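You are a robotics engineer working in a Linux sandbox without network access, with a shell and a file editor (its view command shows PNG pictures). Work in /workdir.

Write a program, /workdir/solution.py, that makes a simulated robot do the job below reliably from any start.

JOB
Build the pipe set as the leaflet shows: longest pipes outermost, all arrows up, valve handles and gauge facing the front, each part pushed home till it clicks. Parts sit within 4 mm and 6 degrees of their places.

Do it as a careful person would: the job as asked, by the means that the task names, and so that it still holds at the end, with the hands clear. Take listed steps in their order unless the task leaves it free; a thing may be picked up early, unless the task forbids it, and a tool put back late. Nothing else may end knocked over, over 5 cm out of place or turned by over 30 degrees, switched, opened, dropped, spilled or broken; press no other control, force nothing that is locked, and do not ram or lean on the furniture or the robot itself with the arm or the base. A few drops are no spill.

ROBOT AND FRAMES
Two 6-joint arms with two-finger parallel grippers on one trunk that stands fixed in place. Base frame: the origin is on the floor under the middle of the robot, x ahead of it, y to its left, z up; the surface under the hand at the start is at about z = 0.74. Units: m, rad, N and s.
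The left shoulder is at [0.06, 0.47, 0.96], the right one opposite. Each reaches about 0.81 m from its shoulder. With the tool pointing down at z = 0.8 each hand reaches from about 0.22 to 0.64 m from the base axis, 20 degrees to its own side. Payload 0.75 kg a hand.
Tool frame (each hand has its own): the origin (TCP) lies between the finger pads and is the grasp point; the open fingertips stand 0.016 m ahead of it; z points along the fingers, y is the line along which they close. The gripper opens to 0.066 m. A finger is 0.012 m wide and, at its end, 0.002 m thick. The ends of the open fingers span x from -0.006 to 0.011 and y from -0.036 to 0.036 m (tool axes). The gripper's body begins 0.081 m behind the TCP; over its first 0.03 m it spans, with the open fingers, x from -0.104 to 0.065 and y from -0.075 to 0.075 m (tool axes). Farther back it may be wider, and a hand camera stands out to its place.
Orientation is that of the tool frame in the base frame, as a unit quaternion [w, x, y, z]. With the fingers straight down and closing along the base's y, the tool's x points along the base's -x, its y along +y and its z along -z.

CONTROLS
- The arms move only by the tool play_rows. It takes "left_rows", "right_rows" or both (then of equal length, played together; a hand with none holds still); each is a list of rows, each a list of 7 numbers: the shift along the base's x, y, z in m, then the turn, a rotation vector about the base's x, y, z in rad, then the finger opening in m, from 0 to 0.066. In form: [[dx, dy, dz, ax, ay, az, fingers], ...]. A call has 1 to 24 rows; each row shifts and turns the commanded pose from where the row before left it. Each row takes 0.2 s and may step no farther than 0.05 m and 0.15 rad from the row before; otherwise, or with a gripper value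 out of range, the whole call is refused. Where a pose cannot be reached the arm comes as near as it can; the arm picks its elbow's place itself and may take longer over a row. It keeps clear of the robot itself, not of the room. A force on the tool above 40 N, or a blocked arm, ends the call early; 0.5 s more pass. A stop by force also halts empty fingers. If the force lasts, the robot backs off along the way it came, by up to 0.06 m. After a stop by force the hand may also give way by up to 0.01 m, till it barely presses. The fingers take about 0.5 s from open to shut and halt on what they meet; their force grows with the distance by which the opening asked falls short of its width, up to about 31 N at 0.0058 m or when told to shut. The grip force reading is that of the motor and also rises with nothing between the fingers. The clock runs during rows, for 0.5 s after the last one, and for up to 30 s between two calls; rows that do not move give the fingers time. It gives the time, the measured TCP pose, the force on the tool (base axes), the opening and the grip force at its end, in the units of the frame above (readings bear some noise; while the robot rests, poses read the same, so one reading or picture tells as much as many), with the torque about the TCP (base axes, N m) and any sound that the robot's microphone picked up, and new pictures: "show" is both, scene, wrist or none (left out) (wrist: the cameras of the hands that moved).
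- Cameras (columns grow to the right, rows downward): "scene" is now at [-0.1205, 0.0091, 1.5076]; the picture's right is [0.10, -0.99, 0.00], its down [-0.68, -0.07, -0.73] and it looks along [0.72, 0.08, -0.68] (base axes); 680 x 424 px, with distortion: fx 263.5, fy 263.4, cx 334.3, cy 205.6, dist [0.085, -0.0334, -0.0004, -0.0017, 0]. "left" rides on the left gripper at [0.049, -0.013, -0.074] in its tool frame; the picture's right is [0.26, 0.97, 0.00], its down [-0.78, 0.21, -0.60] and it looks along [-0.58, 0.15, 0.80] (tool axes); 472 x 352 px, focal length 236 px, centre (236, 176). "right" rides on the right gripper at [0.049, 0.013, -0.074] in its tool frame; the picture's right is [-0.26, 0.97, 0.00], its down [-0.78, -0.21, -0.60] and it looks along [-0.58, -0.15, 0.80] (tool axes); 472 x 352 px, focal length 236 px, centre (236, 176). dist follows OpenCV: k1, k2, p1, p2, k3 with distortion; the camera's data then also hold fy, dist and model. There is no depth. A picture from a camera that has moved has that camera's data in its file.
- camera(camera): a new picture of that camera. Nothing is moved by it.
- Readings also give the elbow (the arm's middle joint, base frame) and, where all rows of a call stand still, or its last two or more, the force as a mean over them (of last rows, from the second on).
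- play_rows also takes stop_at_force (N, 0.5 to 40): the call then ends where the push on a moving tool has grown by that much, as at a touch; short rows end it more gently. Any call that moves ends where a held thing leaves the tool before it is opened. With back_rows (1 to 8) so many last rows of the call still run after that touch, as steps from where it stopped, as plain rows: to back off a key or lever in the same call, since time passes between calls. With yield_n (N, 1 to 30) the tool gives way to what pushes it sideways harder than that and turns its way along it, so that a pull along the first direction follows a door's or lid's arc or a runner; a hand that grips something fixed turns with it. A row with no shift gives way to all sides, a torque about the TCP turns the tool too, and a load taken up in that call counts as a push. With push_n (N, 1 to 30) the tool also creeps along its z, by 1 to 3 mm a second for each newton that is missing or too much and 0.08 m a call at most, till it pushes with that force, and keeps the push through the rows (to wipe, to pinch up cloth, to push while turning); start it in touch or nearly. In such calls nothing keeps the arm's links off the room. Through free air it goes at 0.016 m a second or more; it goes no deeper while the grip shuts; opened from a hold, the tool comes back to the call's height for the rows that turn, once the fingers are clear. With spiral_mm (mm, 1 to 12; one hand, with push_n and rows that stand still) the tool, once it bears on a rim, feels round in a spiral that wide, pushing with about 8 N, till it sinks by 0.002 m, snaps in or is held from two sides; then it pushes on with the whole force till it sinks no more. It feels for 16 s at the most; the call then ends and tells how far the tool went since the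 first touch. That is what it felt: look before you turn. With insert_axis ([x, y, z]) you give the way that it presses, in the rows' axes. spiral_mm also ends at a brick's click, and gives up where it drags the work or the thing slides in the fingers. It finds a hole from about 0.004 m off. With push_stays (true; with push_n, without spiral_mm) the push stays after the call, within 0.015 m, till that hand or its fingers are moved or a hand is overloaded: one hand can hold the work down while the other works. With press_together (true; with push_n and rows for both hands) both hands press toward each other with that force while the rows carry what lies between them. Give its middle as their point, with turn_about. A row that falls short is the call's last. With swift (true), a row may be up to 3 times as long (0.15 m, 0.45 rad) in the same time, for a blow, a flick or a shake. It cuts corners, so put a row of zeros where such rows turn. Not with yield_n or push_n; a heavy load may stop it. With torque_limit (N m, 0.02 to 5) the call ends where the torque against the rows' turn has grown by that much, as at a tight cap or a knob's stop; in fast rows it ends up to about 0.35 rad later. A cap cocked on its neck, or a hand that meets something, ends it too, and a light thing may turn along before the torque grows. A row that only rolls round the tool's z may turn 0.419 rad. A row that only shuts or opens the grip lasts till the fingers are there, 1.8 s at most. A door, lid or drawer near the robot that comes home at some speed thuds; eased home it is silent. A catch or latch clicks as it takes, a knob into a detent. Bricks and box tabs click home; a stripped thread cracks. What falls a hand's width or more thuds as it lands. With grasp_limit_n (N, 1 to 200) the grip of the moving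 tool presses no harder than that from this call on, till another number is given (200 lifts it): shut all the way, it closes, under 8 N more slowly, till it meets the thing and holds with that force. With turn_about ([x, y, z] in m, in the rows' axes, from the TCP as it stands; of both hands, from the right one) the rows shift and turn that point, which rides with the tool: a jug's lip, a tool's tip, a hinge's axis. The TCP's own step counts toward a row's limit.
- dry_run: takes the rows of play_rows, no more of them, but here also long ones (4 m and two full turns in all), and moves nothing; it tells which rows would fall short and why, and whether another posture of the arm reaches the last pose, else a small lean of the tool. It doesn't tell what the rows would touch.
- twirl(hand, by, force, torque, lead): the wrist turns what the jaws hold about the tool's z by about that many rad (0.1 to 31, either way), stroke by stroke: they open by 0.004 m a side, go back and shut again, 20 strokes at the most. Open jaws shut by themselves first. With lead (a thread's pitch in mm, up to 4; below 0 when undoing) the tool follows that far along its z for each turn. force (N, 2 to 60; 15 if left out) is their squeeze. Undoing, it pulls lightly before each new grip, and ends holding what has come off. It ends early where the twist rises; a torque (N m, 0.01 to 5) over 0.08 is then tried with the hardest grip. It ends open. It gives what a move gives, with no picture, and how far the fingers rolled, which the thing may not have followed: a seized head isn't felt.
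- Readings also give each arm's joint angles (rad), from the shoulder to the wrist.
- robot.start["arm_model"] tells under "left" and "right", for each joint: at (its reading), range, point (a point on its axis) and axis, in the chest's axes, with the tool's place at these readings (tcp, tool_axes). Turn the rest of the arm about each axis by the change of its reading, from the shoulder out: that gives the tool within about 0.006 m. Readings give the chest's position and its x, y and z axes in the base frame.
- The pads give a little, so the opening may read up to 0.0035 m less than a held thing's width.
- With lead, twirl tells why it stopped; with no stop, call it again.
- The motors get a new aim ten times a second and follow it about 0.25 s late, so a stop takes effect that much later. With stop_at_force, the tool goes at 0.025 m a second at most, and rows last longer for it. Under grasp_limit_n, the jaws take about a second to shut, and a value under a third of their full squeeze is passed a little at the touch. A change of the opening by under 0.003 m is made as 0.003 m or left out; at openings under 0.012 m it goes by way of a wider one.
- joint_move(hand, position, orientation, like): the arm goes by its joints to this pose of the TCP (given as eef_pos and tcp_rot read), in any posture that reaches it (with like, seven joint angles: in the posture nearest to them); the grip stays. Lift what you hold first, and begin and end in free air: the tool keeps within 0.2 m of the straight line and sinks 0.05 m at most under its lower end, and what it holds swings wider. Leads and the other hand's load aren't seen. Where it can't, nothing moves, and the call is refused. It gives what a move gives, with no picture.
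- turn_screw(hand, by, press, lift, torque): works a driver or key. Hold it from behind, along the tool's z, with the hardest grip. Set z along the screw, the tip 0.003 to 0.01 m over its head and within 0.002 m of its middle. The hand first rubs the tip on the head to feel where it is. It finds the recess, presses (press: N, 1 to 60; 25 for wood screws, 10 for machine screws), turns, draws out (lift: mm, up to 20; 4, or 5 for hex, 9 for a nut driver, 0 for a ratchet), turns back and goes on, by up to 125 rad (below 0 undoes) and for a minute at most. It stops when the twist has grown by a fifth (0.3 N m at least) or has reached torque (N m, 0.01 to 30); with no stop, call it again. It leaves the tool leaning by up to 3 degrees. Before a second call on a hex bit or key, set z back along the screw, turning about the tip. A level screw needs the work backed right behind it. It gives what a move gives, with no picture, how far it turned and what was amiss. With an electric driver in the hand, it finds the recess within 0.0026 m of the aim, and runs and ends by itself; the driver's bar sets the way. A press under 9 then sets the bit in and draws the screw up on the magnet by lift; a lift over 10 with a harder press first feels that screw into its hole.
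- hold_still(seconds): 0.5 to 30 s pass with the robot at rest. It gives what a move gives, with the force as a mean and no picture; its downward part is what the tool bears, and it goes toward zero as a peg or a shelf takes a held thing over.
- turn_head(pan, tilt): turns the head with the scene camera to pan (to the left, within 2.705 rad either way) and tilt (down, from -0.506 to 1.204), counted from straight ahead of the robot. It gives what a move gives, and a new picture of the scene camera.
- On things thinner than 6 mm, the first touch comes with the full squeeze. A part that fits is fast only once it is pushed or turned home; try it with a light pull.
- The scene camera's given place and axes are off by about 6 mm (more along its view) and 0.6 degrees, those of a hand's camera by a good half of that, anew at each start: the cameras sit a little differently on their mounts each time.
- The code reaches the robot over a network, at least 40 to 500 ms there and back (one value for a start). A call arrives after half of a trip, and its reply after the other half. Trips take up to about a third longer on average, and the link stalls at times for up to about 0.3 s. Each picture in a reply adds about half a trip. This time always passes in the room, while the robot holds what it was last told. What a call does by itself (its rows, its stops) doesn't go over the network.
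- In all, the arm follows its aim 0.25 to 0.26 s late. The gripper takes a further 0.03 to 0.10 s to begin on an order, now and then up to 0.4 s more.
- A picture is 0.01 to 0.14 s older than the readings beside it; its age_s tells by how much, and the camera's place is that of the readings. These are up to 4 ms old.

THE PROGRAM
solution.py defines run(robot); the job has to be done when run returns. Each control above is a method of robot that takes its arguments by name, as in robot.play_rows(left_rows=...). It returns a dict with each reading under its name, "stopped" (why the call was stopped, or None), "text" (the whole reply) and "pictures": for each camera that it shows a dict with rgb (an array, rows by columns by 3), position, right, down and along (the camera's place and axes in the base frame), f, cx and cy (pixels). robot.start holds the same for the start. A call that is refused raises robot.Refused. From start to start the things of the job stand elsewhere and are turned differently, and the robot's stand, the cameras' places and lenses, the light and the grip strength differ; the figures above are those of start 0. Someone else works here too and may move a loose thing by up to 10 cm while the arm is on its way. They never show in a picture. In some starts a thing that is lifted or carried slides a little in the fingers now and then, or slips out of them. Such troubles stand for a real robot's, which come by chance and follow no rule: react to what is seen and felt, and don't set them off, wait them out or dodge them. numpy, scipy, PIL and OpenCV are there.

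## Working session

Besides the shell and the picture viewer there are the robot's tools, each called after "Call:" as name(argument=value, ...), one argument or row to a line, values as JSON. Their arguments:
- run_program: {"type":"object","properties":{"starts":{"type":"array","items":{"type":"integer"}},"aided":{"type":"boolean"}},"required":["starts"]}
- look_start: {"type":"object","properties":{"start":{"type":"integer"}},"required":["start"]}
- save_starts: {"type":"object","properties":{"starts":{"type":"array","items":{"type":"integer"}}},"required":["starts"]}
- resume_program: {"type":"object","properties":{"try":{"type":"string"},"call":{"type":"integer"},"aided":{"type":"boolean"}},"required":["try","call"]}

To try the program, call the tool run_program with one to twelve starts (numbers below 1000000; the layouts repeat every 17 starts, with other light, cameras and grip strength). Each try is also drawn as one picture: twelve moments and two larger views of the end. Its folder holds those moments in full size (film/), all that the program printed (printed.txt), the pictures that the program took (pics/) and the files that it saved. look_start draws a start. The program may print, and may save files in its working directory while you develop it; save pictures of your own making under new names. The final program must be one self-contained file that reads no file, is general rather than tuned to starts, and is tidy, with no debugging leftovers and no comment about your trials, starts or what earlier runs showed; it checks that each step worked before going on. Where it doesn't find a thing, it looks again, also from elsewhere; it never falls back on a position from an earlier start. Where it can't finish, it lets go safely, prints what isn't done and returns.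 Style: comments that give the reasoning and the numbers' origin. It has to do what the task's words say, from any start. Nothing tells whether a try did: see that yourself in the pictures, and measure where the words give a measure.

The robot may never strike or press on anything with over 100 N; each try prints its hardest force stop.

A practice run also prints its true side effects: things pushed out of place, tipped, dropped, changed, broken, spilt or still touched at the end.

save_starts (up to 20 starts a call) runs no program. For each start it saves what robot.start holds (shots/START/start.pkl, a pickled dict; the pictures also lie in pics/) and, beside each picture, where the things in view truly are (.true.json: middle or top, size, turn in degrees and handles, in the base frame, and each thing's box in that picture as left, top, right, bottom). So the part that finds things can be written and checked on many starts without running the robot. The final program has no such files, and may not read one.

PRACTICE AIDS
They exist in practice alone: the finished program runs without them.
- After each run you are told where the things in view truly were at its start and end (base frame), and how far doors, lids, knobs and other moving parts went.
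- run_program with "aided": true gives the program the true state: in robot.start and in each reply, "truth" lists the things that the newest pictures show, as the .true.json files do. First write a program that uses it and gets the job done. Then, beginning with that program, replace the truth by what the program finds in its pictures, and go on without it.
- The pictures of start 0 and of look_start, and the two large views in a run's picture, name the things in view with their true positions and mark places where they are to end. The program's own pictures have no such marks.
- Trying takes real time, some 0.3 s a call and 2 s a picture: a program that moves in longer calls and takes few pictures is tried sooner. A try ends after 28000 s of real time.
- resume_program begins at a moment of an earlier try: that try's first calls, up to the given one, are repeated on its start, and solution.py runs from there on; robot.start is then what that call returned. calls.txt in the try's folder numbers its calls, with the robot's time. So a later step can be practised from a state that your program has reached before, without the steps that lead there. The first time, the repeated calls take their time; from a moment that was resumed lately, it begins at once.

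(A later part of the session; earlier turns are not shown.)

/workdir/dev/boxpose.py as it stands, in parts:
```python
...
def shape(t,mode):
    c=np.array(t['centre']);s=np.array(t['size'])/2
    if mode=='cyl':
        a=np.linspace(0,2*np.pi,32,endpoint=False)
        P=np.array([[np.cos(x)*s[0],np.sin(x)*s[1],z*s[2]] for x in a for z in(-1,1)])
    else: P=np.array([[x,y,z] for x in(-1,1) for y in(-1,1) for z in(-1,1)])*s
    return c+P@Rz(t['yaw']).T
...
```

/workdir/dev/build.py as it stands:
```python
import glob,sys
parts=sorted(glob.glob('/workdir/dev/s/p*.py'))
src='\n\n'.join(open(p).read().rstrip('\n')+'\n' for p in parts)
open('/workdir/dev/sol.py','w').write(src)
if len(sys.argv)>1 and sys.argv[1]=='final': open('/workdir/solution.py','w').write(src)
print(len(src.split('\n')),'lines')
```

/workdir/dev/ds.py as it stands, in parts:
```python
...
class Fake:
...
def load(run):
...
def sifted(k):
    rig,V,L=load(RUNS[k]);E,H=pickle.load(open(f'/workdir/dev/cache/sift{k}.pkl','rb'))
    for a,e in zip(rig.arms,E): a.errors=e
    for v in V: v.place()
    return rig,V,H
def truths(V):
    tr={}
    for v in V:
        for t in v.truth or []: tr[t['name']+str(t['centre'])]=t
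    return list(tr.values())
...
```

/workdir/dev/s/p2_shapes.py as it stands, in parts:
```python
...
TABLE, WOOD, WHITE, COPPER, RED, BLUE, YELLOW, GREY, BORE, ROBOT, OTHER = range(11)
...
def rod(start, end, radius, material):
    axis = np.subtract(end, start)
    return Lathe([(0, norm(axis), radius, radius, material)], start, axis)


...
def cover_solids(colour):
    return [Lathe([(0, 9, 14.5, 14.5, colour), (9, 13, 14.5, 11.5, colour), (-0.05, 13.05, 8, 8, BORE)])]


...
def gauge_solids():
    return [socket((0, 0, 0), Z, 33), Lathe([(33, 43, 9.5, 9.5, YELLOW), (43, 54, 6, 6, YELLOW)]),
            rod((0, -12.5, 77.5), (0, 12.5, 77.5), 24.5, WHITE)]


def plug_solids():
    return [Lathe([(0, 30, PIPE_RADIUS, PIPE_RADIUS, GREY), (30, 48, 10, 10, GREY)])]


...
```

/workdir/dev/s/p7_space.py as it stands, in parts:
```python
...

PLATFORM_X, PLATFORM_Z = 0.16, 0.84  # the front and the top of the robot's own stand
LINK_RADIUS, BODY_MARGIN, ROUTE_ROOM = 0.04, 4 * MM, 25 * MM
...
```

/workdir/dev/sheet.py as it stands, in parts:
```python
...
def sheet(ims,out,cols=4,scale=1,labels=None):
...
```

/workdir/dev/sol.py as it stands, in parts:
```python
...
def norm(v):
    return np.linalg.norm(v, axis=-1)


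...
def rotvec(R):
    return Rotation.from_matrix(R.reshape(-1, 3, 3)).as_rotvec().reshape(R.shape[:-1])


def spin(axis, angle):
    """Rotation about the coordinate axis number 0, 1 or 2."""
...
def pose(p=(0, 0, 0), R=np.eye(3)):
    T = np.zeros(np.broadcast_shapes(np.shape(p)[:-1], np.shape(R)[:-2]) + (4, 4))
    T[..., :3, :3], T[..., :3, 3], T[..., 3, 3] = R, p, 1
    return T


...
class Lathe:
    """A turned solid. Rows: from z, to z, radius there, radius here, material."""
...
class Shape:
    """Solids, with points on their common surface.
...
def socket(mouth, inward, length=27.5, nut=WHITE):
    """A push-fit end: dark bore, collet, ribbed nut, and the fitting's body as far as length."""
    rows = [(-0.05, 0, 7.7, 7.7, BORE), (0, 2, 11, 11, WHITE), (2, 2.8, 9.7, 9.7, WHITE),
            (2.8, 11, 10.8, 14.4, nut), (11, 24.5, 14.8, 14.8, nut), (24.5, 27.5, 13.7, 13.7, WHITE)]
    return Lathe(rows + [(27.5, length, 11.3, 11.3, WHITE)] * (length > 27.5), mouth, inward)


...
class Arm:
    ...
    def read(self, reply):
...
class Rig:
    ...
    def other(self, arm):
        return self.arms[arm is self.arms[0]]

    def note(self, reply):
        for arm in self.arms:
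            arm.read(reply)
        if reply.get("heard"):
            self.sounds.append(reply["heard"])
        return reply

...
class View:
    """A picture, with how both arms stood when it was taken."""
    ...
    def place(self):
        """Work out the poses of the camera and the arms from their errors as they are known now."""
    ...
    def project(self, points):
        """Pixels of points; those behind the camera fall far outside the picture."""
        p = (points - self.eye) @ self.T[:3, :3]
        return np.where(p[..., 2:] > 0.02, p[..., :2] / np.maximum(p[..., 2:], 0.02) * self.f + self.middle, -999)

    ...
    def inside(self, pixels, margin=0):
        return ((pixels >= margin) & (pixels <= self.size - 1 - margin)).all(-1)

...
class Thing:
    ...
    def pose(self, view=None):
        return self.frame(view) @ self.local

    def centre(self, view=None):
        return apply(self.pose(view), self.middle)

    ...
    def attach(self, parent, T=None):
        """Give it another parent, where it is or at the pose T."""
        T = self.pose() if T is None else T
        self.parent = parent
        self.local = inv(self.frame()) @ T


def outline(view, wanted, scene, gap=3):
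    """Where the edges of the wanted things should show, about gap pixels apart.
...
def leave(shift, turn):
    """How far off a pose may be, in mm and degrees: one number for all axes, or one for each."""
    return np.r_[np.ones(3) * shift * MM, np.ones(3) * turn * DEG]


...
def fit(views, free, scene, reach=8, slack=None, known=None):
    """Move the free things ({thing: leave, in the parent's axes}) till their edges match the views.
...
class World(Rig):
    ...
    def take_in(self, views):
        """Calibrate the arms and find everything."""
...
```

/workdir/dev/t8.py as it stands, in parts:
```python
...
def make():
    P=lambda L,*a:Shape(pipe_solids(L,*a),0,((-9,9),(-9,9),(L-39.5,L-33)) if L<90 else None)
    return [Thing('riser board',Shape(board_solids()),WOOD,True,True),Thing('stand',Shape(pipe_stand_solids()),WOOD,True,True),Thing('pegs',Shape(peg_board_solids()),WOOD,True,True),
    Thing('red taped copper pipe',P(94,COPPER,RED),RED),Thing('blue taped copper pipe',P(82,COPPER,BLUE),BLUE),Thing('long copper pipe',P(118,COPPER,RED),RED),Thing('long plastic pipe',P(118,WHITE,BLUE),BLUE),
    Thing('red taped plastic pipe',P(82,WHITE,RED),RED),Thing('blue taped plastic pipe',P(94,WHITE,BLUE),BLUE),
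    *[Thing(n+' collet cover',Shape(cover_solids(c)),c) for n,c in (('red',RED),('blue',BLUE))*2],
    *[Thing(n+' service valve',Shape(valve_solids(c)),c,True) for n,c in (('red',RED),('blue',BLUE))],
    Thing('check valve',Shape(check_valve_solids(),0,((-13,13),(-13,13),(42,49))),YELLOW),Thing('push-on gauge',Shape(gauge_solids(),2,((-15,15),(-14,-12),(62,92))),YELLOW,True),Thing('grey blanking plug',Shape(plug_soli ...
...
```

View /workdir/v/leaflet.png

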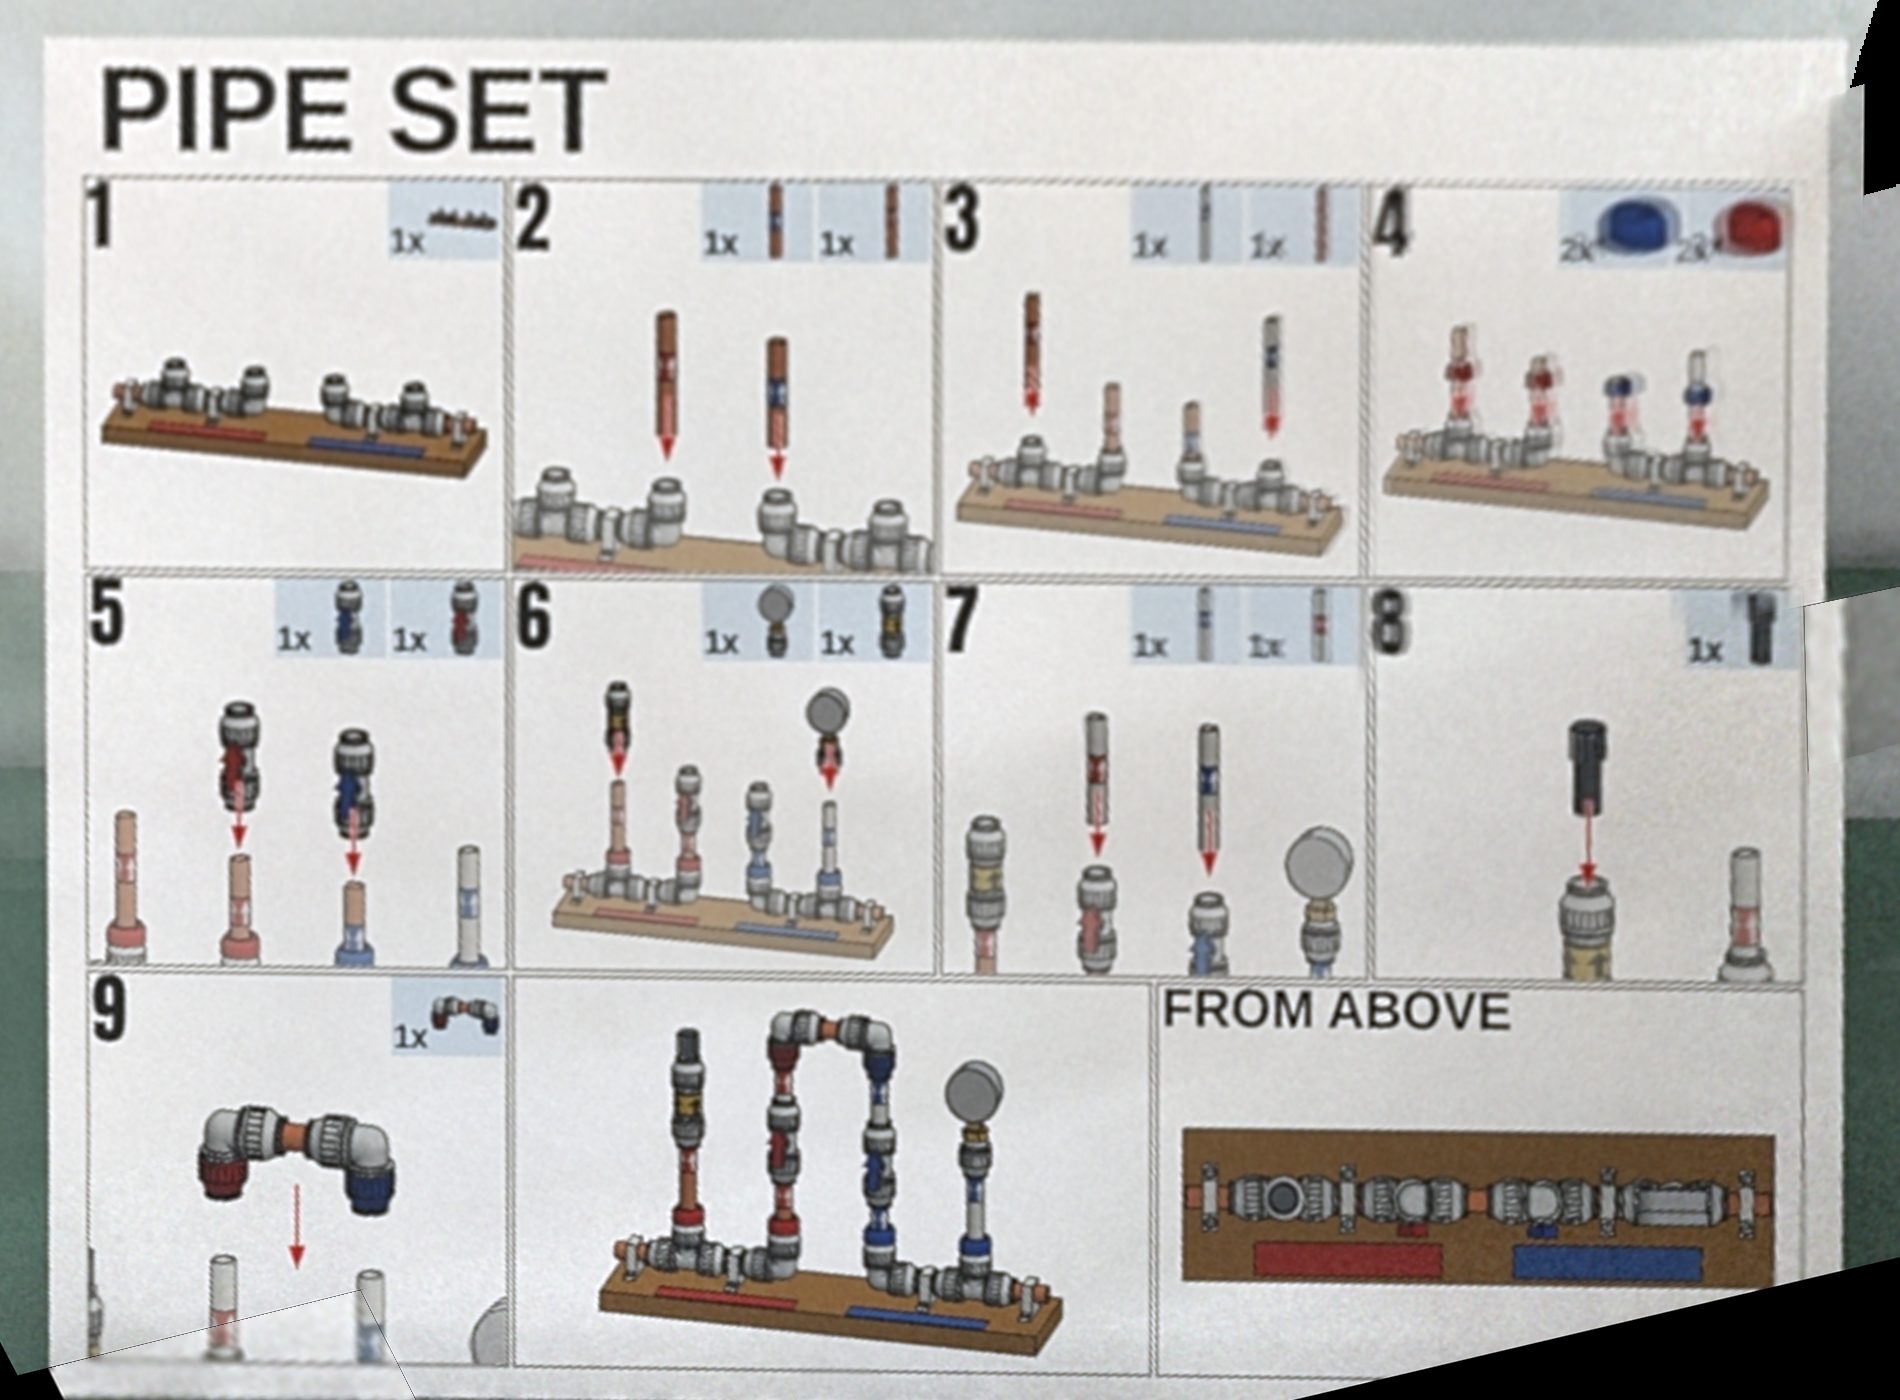

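View /workdir/v/a.png

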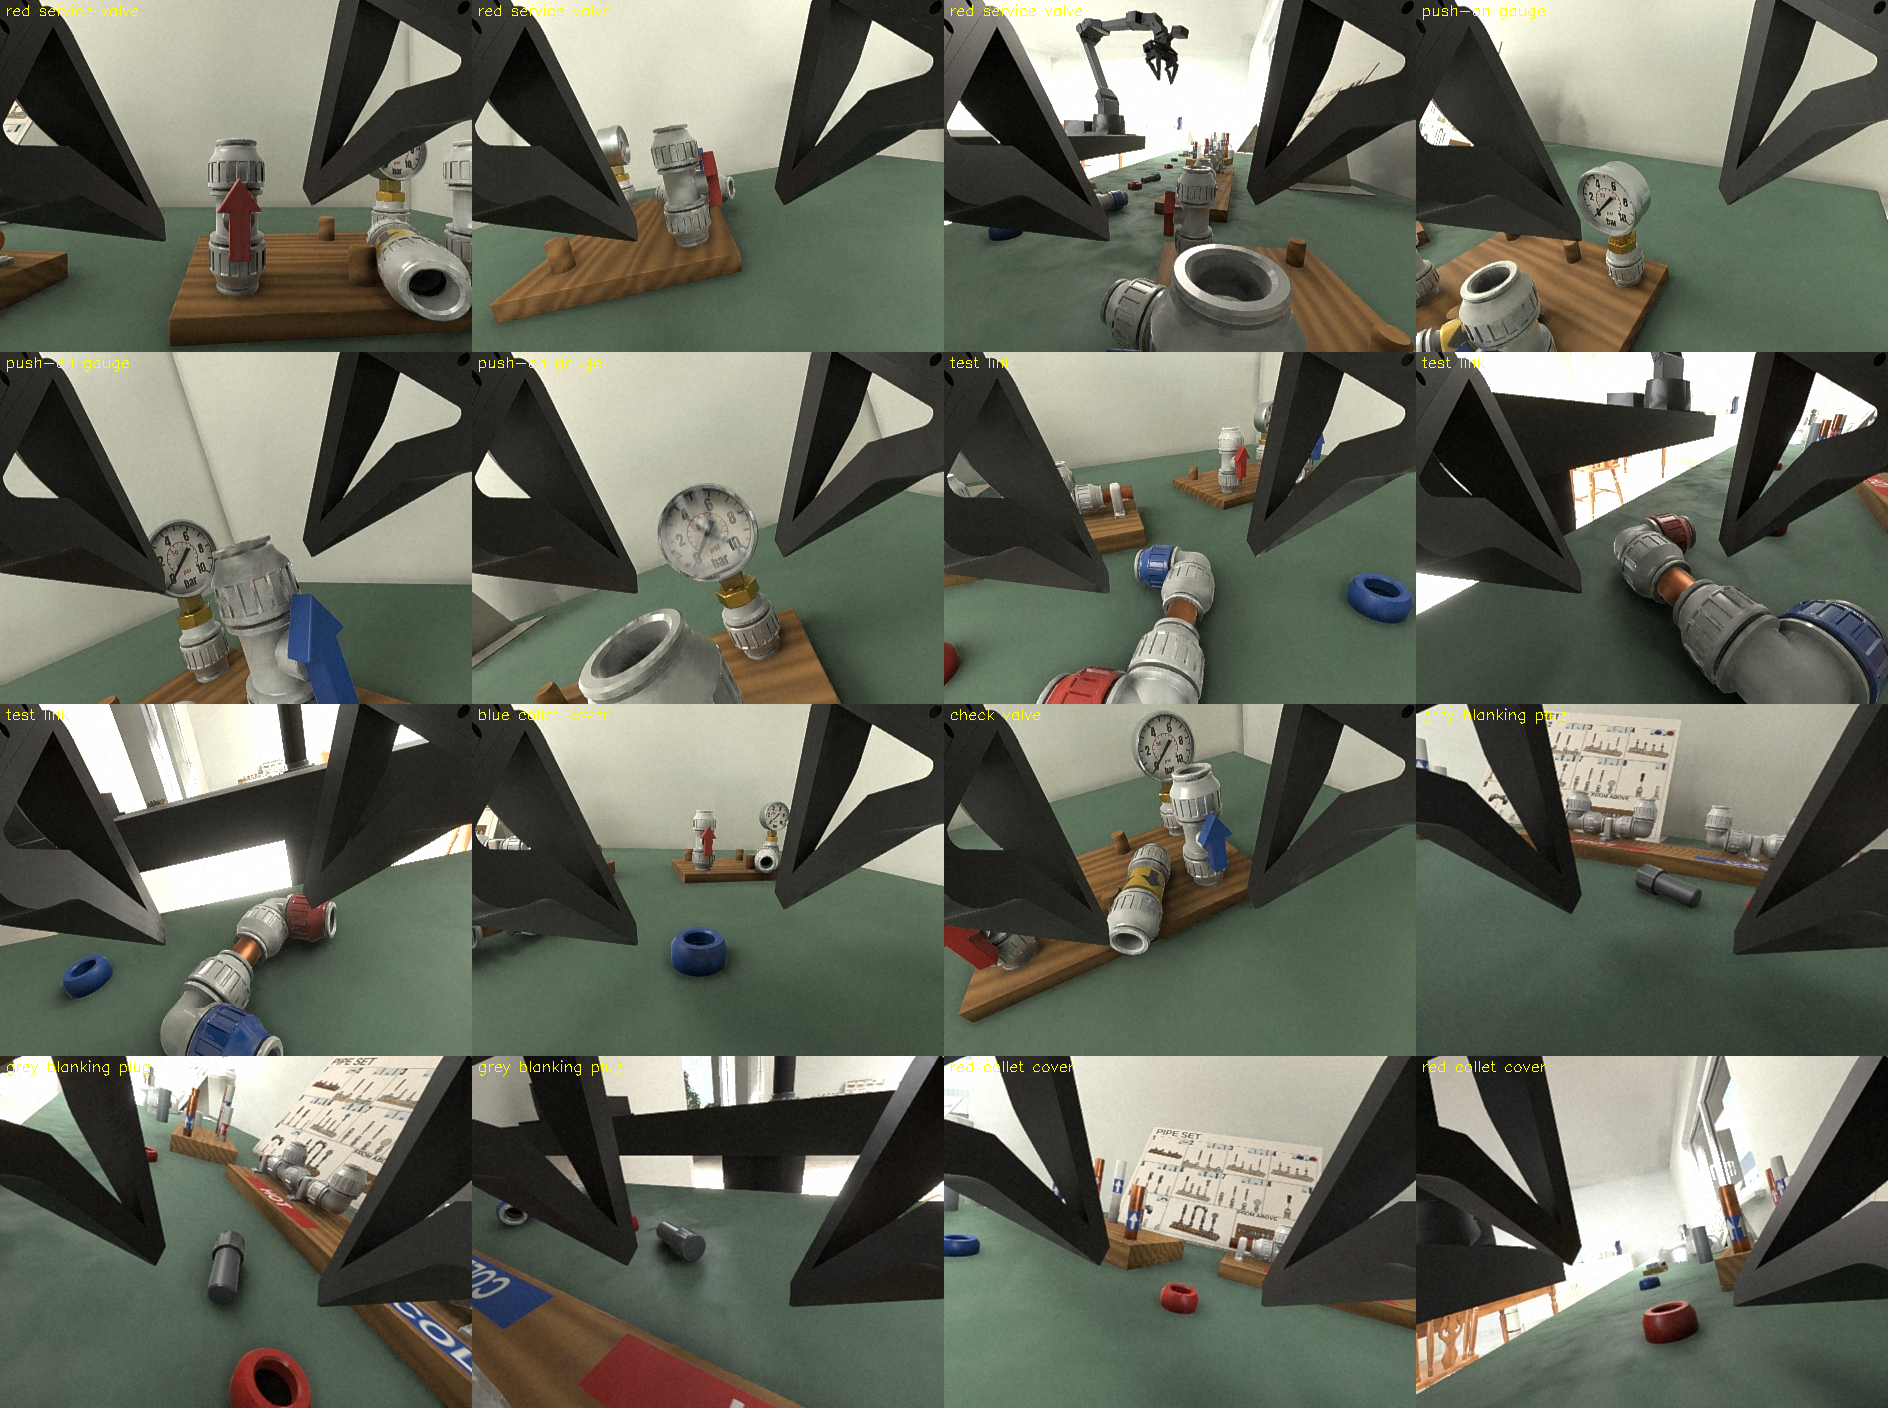

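```bash
cd /workdir/dev; cat > t11.py <<'E'
from t8 import *
C=pickle.load(open('/workdir/runs/016_start0/close.pkl','rb'))
N={t.name:t for t in make()}
def mk(c):
    v=View.__new__(View);v.rgb,v.T,v.f,v.middle=c[2:];v.size=np.array([472,352]);v.robot=[];return v
ims=[]
for i in (0,1,3,5,9,11,12,13,14,15):
    c=C[i];v=mk(c);t=N[c[0]];t.local=c[1];t.parent=None
    d=norm(v.eye-t.centre());r=max(t.shape.radius*1.05,.022)/d*v.f;k=235/r
    u0=v.project(t.centre())
    M=np.array([[-k,0,235+k*u0[0]],[0,-k,235+k*u0[1]]])
    im=cv2.warpAffine(v.rgb,M,(470,470),flags=cv2.INTER_CUBIC)
    u=outline(v,[t],[t],1.5)[1]
    for x in u@M[:,:2].T+M[:,2]: cv2.circle(im,tuple(np.round(x).astype(int)),1,(255,0,255),-1)
    cv2.putText(im,f'{d/v.f/k*1000*47:.1f}mm per 47px',(5,15),0,.5,(255,255,0));ims.append(im)
sheet(ims,'/workdir/v/a.png',4,1)
E
python3 t11.py
```

```text
(no output)
```

View /workdir/v/a.png

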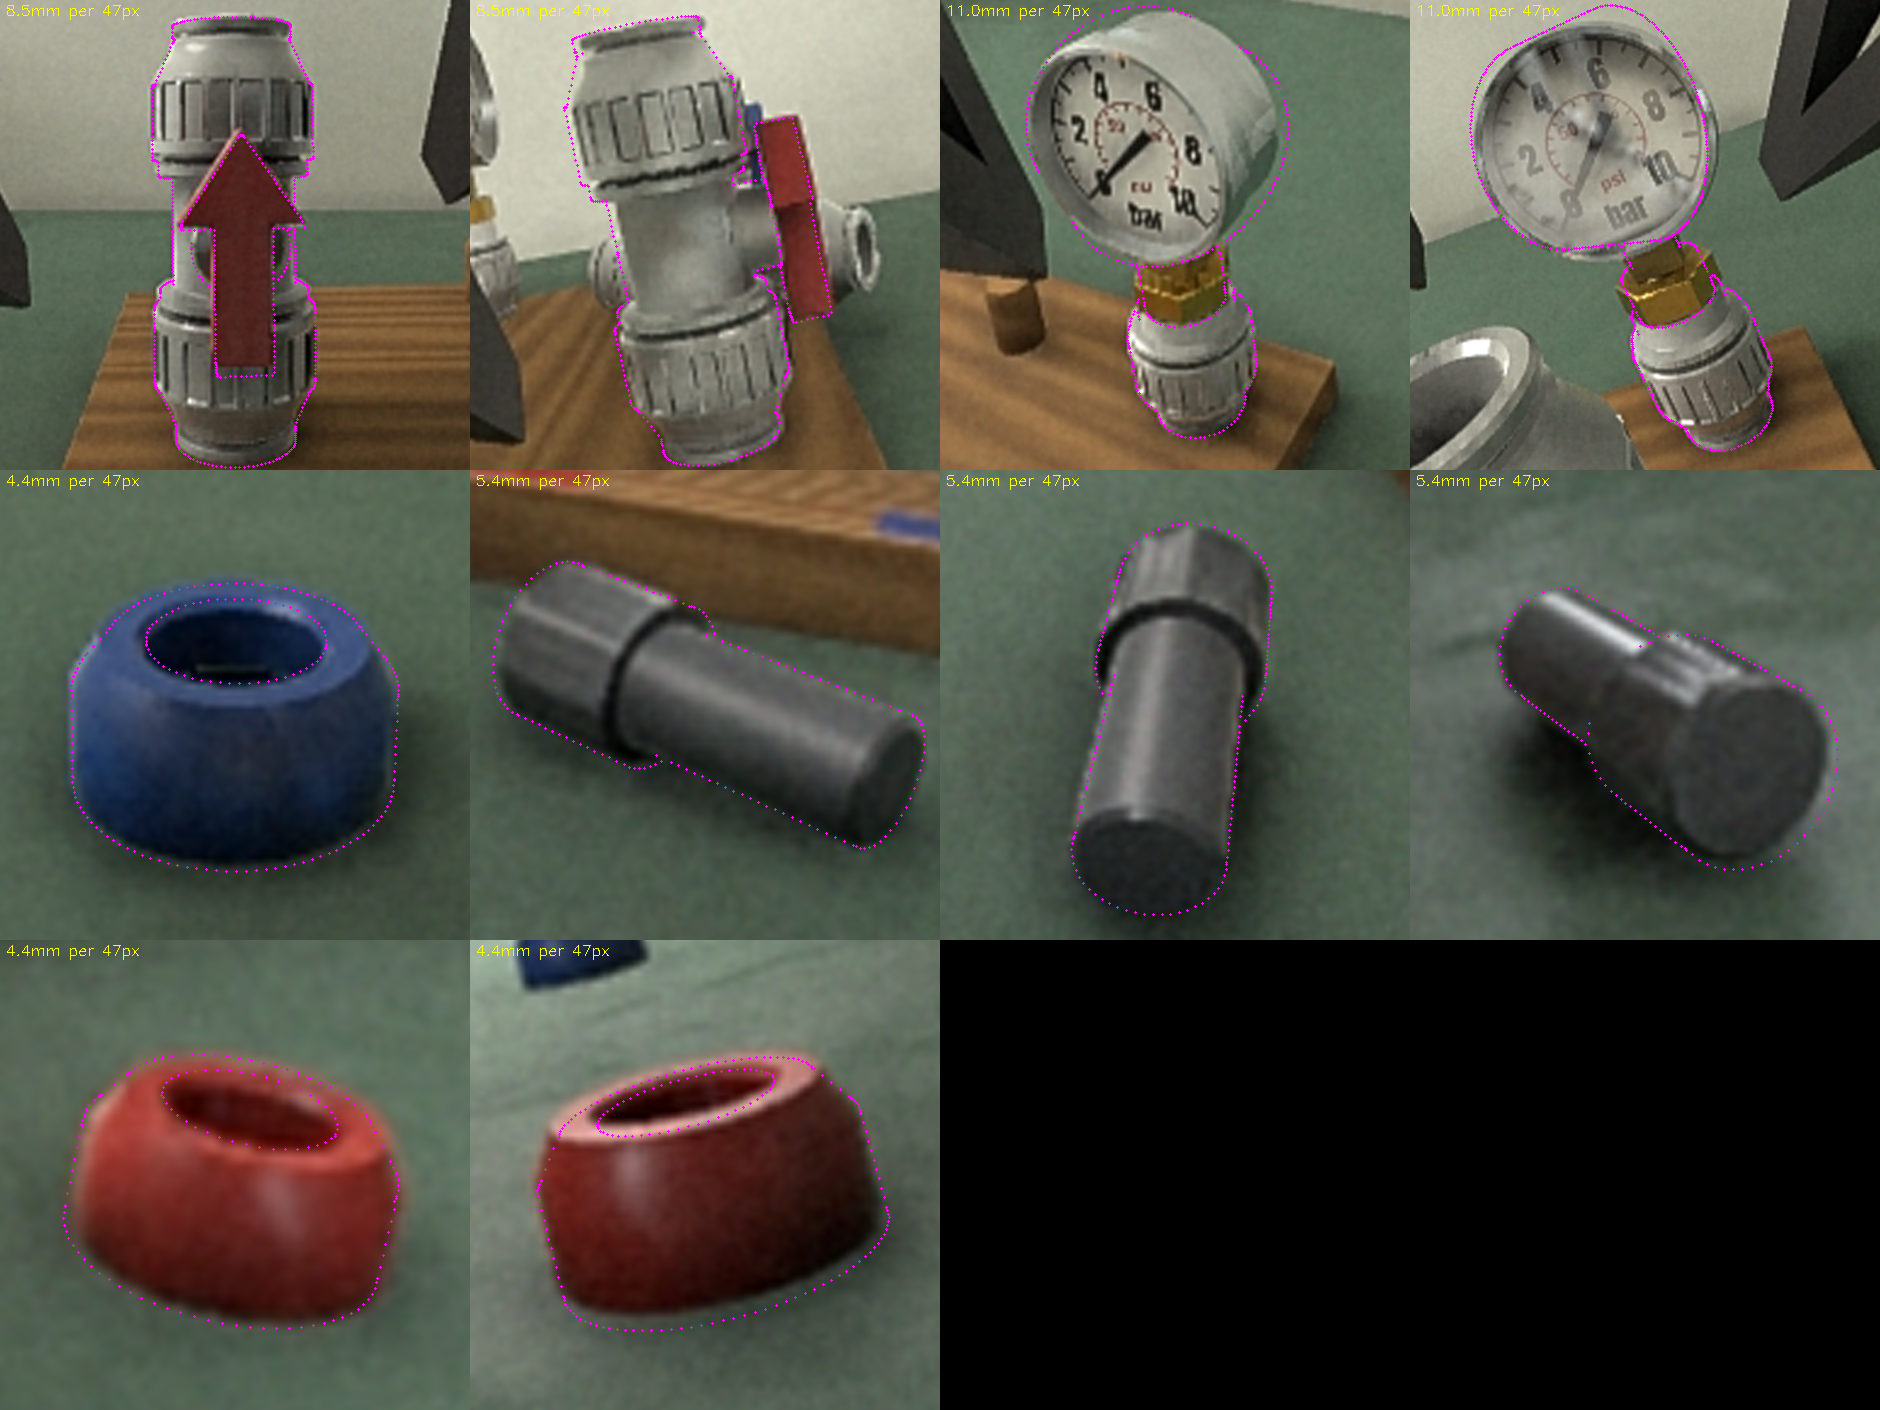

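```bash
cd /workdir/dev; cat > t12.py <<'E'
from t8 import *
for k in (0,3):
    rig,V,H=sifted(k)
    for t in truths(V): print({a:b for a,b in t.items() if a not in('box',)})
E
python3 t12.py | cut -c1-260
```

```text
{'name': 'riser board', 'centre': [0.509, 0.032, 0.777], 'size': [0.41, 0.1, 0.075], 'yaw': -94.0, 'tilt': 0, 'foot_top_z': [0.74, 0.815]}
{'name': 'red taped copper pipe', 'centre': [0.473, 0.438, 0.792], 'size': [0.015, 0.015, 0.094], 'yaw': -109.0, 'tilt': 0, 'foot_top_z': [0.745, 0.839]}
{'name': 'blue taped copper pipe', 'centre': [0.441, 0.343, 0.786], 'size': [0.015, 0.015, 0.082], 'yaw': -109.0, 'tilt': 0, 'foot_top_z': [0.745, 0.827]}
{'name': 'long copper pipe', 'centre': [0.55, 0.465, 0.804], 'size': [0.015, 0.015, 0.118], 'yaw': -109.0, 'tilt': 0, 'foot_top_z': [0.745, 0.863]}
{'name': 'long plastic pipe', 'centre': [0.534, 0.417, 0.804], 'size': [0.015, 0.015, 0.118], 'yaw': -109.0, 'tilt': 0, 'foot_top_z': [0.745, 0.863]}
{'name': 'red collet cover', 'centre': [0.368, 0.263, 0.747], 'size': [0.029, 0.029, 0.013], 'yaw': 143.0, 'tilt': 0, 'foot_top_z': [0.74, 0.753]}
{'name': 'red collet cover', 'centre': [0.368, -0.039, 0.747], 'size': [0.029, 0.029, 0.013], 'yaw': -54.0, 'tilt': 0, 'foot_top_z': [0.74, 0.753]}
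{'name': 'blue collet cover', 'centre': [0.348, 0.456, 0.747], 'size': [0.029, 0.029, 0.013], 'yaw': 124.0, 'tilt': 0, 'foot_top_z': [0.74, 0.753]}
{'name': 'blue collet cover', 'centre': [0.316, -0.276, 0.747], 'size': [0.029, 0.029, 0.013], 'yaw': 38.0, 'tilt': 0, 'foot_top_z': [0.74, 0.753]}
{'name': 'red service valve', 'centre': [0.51, -0.298, 0.79], 'size': [0.03, 0.039, 0.076], 'yaw': -82.0, 'tilt': 0, 'foot_top_z': [0.752, 0.828]}
{'name': 'blue service valve', 'centre': [0.53, -0.432, 0.79], 'size': [0.03, 0.039, 0.076], 'yaw': -82.0, 'tilt': 0, 'foot_top_z': [0.752, 0.828]}
{'name': 'check valve', 'centre': [0.523, -0.385, 0.767], 'size': [0.03, 0.03, 0.082], 'yaw': 76.0, 'tilt': 90, 'foot_top_z': [0.752, 0.782]}
{'name': 'push-on gauge', 'centre': [0.619, -0.429, 0.803], 'size': [0.049, 0.03, 0.102], 'yaw': -82.0, 'tilt': 0, 'foot_top_z': [0.752, 0.854]}
{'name': 'red taped plastic pipe', 'centre': [0.518, 0.37, 0.786], 'size': [0.015, 0.015, 0.082], 'yaw': -109.0, 'tilt': 0, 'foot_top_z': [0.745, 0.827]}
{'name': 'blue taped plastic pipe', 'centre': [0.489, 0.485, 0.792], 'size': [0.015, 0.015, 0.094], 'yaw': -109.0, 'tilt': 0, 'foot_top_z': [0.745, 0.839]}
{'name': 'grey blanking plug', 'centre': [0.379, 0.029, 0.749], 'size': [0.02, 0.02, 0.048], 'yaw': 173.0, 'tilt': 85, 'foot_top_z': [0.735, 0.763]}
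{'name': 'riser board', 'centre': [0.495, 0.02, 0.777], 'size': [0.41, 0.1, 0.075], 'yaw': -90.0, 'tilt': 0, 'foot_top_z': [0.74, 0.815]}
{'name': 'red taped copper pipe', 'centre': [0.404, 0.411, 0.792], 'size': [0.015, 0.015, 0.094], 'yaw': -61.0, 'tilt': 0, 'foot_top_z': [0.745, 0.839]}
{'name': 'blue taped copper pipe', 'centre': [0.452, 0.323, 0.786], 'size': [0.015, 0.015, 0.082], 'yaw': -61.0, 'tilt': 0, 'foot_top_z': [0.745, 0.827]}
{'name': 'long copper pipe', 'centre': [0.435, 0.486, 0.804], 'size': [0.015, 0.015, 0.118], 'yaw': -61.0, 'tilt': 0, 'foot_top_z': [0.745, 0.863]}
{'name': 'long plastic pipe', 'centre': [0.46, 0.442, 0.804], 'size': [0.015, 0.015, 0.118], 'yaw': -61.0, 'tilt': 0, 'foot_top_z': [0.745, 0.863]}
{'name': 'red collet cover', 'centre': [0.368, 0.069, 0.747], 'size': [0.029, 0.029, 0.013], 'yaw': -46.0, 'tilt': 0, 'foot_top_z': [0.74, 0.753]}
{'name': 'red collet cover', 'centre': [0.322, -0.154, 0.747], 'size': [0.029, 0.029, 0.013], 'yaw': -156.0, 'tilt': 0, 'foot_top_z': [0.74, 0.753]}
{'name': 'blue collet cover', 'centre': [0.617, 0.068, 0.747], 'size': [0.029, 0.029, 0.013], 'yaw': 164.0, 'tilt': 0, 'foot_top_z': [0.74, 0.753]}
{'name': 'blue collet cover', 'centre': [0.365, 0.127, 0.747], 'size': [0.029, 0.029, 0.013], 'yaw': 34.0, 'tilt': 0, 'foot_top_z': [0.74, 0.753]}
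{'name': 'red service valve', 'centre': [0.401, -0.171, 0.754], 'size': [0.03, 0.039, 0.076], 'yaw': 86.0, 'tilt': 90, 'foot_top_z': [0.735, 0.772]}
{'name': 'blue service valve', 'centre': [0.364, -0.455, 0.759], 'size': [0.03, 0.039, 0.076], 'yaw': -113.0, 'tilt': 73, 'foot_top_z': [0.726, 0.793]}
{'name': 'check valve', 'centre': [0.365, -0.337, 0.793], 'size': [0.03, 0.03, 0.082], 'yaw': -79.0, 'tilt': 0, 'foot_top_z': [0.752, 0.834]}
{'name': 'push-on gauge', 'centre': [0.462, -0.398, 0.803], 'size': [0.049, 0.03, 0.102], 'yaw': -79.0, 'tilt': 0, 'foot_top_z': [0.752, 0.854]}
{'name': 'red taped plastic pipe', 'centre': [0.484, 0.398, 0.786], 'size': [0.015, 0.015, 0.082], 'yaw': -61.0, 'tilt': 0, 'foot_top_z': [0.745, 0.827]}
{'name': 'blue taped plastic pipe', 'centre': [0.379, 0.455, 0.792], 'size': [0.015, 0.015, 0.094], 'yaw': -61.0, 'tilt': 0, 'foot_top_z': [0.745, 0.839]}
{'name': 'grey blanking plug', 'centre': [0.413, 0.191, 0.749], 'size': [0.02, 0.02, 0.048], 'yaw': -68.0, 'tilt': 85, 'foot_top_z': [0.737, 0.761]}
```

```bash
cd /workdir/dev; cat > t12.py <<'E'
from t8 import *
import functools
def setup(k):
    rig,V,H=sifted(k);S=make();P=pickle.load(open(f'cache/found{k}.pkl','rb'))
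    for s,p in zip(S,P): s.local=p
    tr=truths(V);b=[t for t in tr if 'board' in t['name']][0];A=pose([*b['centre'][:2],.74],spin(2,b['yaw']*DEG))@inv(S[0].pose())
    g=[t for t in tr if 'gauge' in t['name']][0]
    if g['tilt']==0:
        T=inv(A)@pose([*g['centre'][:2],.752],spin(2,g['yaw']*DEG))
        if S[16].local is not None: T[:3,3]=S[16].local[:3,3]
        S[16].local=T
    else: S[16].local=None
    return V,S
D=[setup(k) for k in (0,2,3,5,8,10)]
C=pickle.load(open('/workdir/runs/016_start0/close.pkl','rb'))
def near(V,t,n=8):
    c=t.centre();return sorted([v for v in V if v.inside(v.project(c),20)],key=lambda v:norm(v.eye-c))[:n]
def score(idx,solids):
    sh=Shape(solids);h=np.zeros(2)
    for V,S in D:
        for i in idx:
            t=S[i]
            if t.local is None: continue
            t.shape=sh;old=t.local
            h+=fit(near(V,t),{t:leave(2,3)},[s for s in S if s.local is not None],4)[t]
            if first: continue
            t.local=old
    return h[0]/h[1]
gauge=lambda p:[socket((0,0,0),Z,p[4]),Lathe([(p[4],p[5],p[6],p[6],YELLOW),(p[5],54,p[7],p[7],YELLOW)]),rod((0,p[0],p[2]),(0,p[1],p[2]),p[3],WHITE)]
plug=lambda p:[Lathe([(0,p[0],7.5,7.5,GREY),(p[0],48,p[1],p[1],GREY)])]
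cover=lambda p:[Lathe([(0,p[0],p[1],p[1],RED),(p[0],13,p[1],p[2],RED),(-.05,13.05,p[3],p[3],BORE)])]
J={'g':([16],gauge,[-12.5,12.5,77.5,24.5,33,43,9.5,6]),'p':([17],plug,[30,10]),'c':([9,11],cover,[9,14.5,11.5,8])}
for key in sys.argv[1]:
    idx,f,p=J[key];p=np.array(p,float);first=True
    for _ in range(3): best=score(idx,f(p))
    first=False;print(key,p,best,flush=True)
    for step in (1,.5):
        for i in range(len(p)):
            for s in (-step,step):
                moved_=False
                while True:
                    q=p.copy();q[i]+=s*(.6 if key!='g' and i>0 else 1);x=score(idx,f(q))
                    if x>best+.001: best,p=x,q;moved_=True
                    else: break
                if moved_: break
        print(key,p,best,flush=True)
E
export OMP_NUM_THREADS=1; (python3 t12.py g > cache/o1.txt 2>&1 & python3 t12.py pc > cache/o2.txt 2>&1; wait); cat cache/o1.txt cache/o2.txt
```

```text
Traceback (most recent call last):
  File "/workdir/dev/t12.py", line 35, in <module>
    for _ in range(3): best=score(idx,f(p))
                                      ~^^^
  File "/workdir/dev/t12.py", line 29, in <lambda>
    gauge=lambda p:[socket((0,0,0),Z,p[4]),Lathe([(p[4],p[5],p[6],p[6],YELLOW),(p[5],54,p[7],p[7],YELLOW)]),rod((0,p[0],p[2]),(0,p[1],p[2]),p[3],WHITE)]
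                    ~~~~~~^^^^^^^^^^^^^^^^
  File "/workdir/dev/sol.py", line 325, in socket
    return Lathe(rows + [(27.5, length, 11.3, 11.3, WHITE)] * (length > 27.5), mouth, inward)
                        ~~~~~~~~~~~~~~~~~~~~~~~~~~~~~~~~~~~~^~~~~~~~~~~~~~~~~
TypeError: can't multiply sequence by non-int of type 'numpy.bool'
p [30. 10.] 0.5174945886435308
p [31.   8.8] 0.5731252779552587
p [31.   8.8] 0.5731252779552587
c [ 9.  14.5 11.5  8. ] 0.7705996490331958
c [ 8.  13.9  9.7  7.4] 0.8103772183004947
c [ 8.5 13.9  9.7  7.4] 0.8144773763099348
```

```bash
cd /workdir/dev; sed -i 's/socket((0,0,0),Z,p\[4\])/socket((0,0,0),Z,float(p[4]))/' t12.py; export OMP_NUM_THREADS=1; time python3 t12.py g
```

```text
g [-12.5  12.5  77.5  24.5  33.   43.    9.5   6. ] 0.6517143156279297
g [-11.5  10.5  76.5  23.5  33.   43.    9.5   6. ] 0.6851581302551247
g [-12.5  11.   76.5  23.5  33.   43.    9.5   6. ] 0.6977149825421622
real	0m12.152s
user	0m11.966s
sys	0m0.168s
```

```bash
cd /workdir/dev; python3 - <<'E'
import re
p='s/p2_shapes.py';s=open(p).read()
s=s.replace("rod((0, -12.5, 77.5), (0, 12.5, 77.5), 24.5, WHITE)]","rod((0, -12.5, 77.3), (0, 11.5, 77.3), 24.1, WHITE)]")
s=s.replace("(30, 48, 10, 10, GREY)","(30, 48, 9.4, 9.4, GREY)")
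s=s.replace("[(0, 9, 14.5, 14.5, colour), (9, 13, 14.5, 11.5, colour), (-0.05, 13.05, 8, 8, BORE)]","[(0, 7.5, 14.2, 14.2, colour), (7.5, 13, 14.2, 11.2, colour), (-0.05, 13.05, 7.9, 7.9, BORE)]")
open(p,'w').write(s)
p='s/p7_space.py';s=open(p).read()
s=s.replace("PLATFORM_X, PLATFORM_Z = 0.16, 0.84","PLATFORM_X, PLATFORM_Z = 0.18, 0.83")
open(p,'w').write(s)
E
python3 build.py; cat > t13.py <<'E'
from t8 import *
L=pickle.load(open('/workdir/runs/016_start0/log.pkl','rb'))
w=World(Fake(L[0][2]),make());V=[]
for n,kw,r in L[1:]:
    if 'left_eef_pos' in r: w.note(r)
    for c,p in (r.get('pictures') or {}).items():
        a=w.arms[c=='right'];V.append(View(p,a,w.other(a)))
w.take_in(V[:24])
for v in V: v.place()
pickle.dump((w.things,w.table,V,[a.errors for a in w.arms]),open('cache/w16.pkl','wb'))
N={t.name:t for t in w.scene};g=N['push-on gauge'];print(np.degrees(rotvec(g.pose()[:3,:3])),np.degrees(rotvec(N['red service valve'].pose()[:3,:3])))
g.attach(w.table,pose(g.pose()[:3,3],N['red service valve'].pose()[:3,:3]))
print(fit(V[24:],{g:leave(2,3)},w.scene,6)[g],np.degrees(rotvec(g.pose()[:3,:3])))
ims=[]
for v in V[24:]:
    t=g;d=norm(v.eye-t.centre())
    if d>.23 or not v.inside(v.project(t.centre())): continue
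    r=max(t.shape.radius*1.05,.022)/d*v.f;k=235/r
    u0=v.project(t.centre())
    M=np.array([[-k,0,235+k*u0[0]],[0,-k,235+k*u0[1]]])
    im=cv2.warpAffine(v.rgb,M,(470,470),flags=cv2.INTER_CUBIC)
    u=outline(v,[t],w.scene,1.5)[1]
    for x in u@M[:,:2].T+M[:,2]: cv2.circle(im,tuple(np.round(x).astype(int)),1,(255,0,255),-1)
    ims.append(im)
sheet(ims,'/workdir/v/a.png',4,1)
E
python3 t13.py
```

```text
1377 lines
[ -0.027  -2.389 -28.423] [  0.222  -0.469 -81.627]
[419.559 883.   ] [  1.194  -1.698 -84.978]
```

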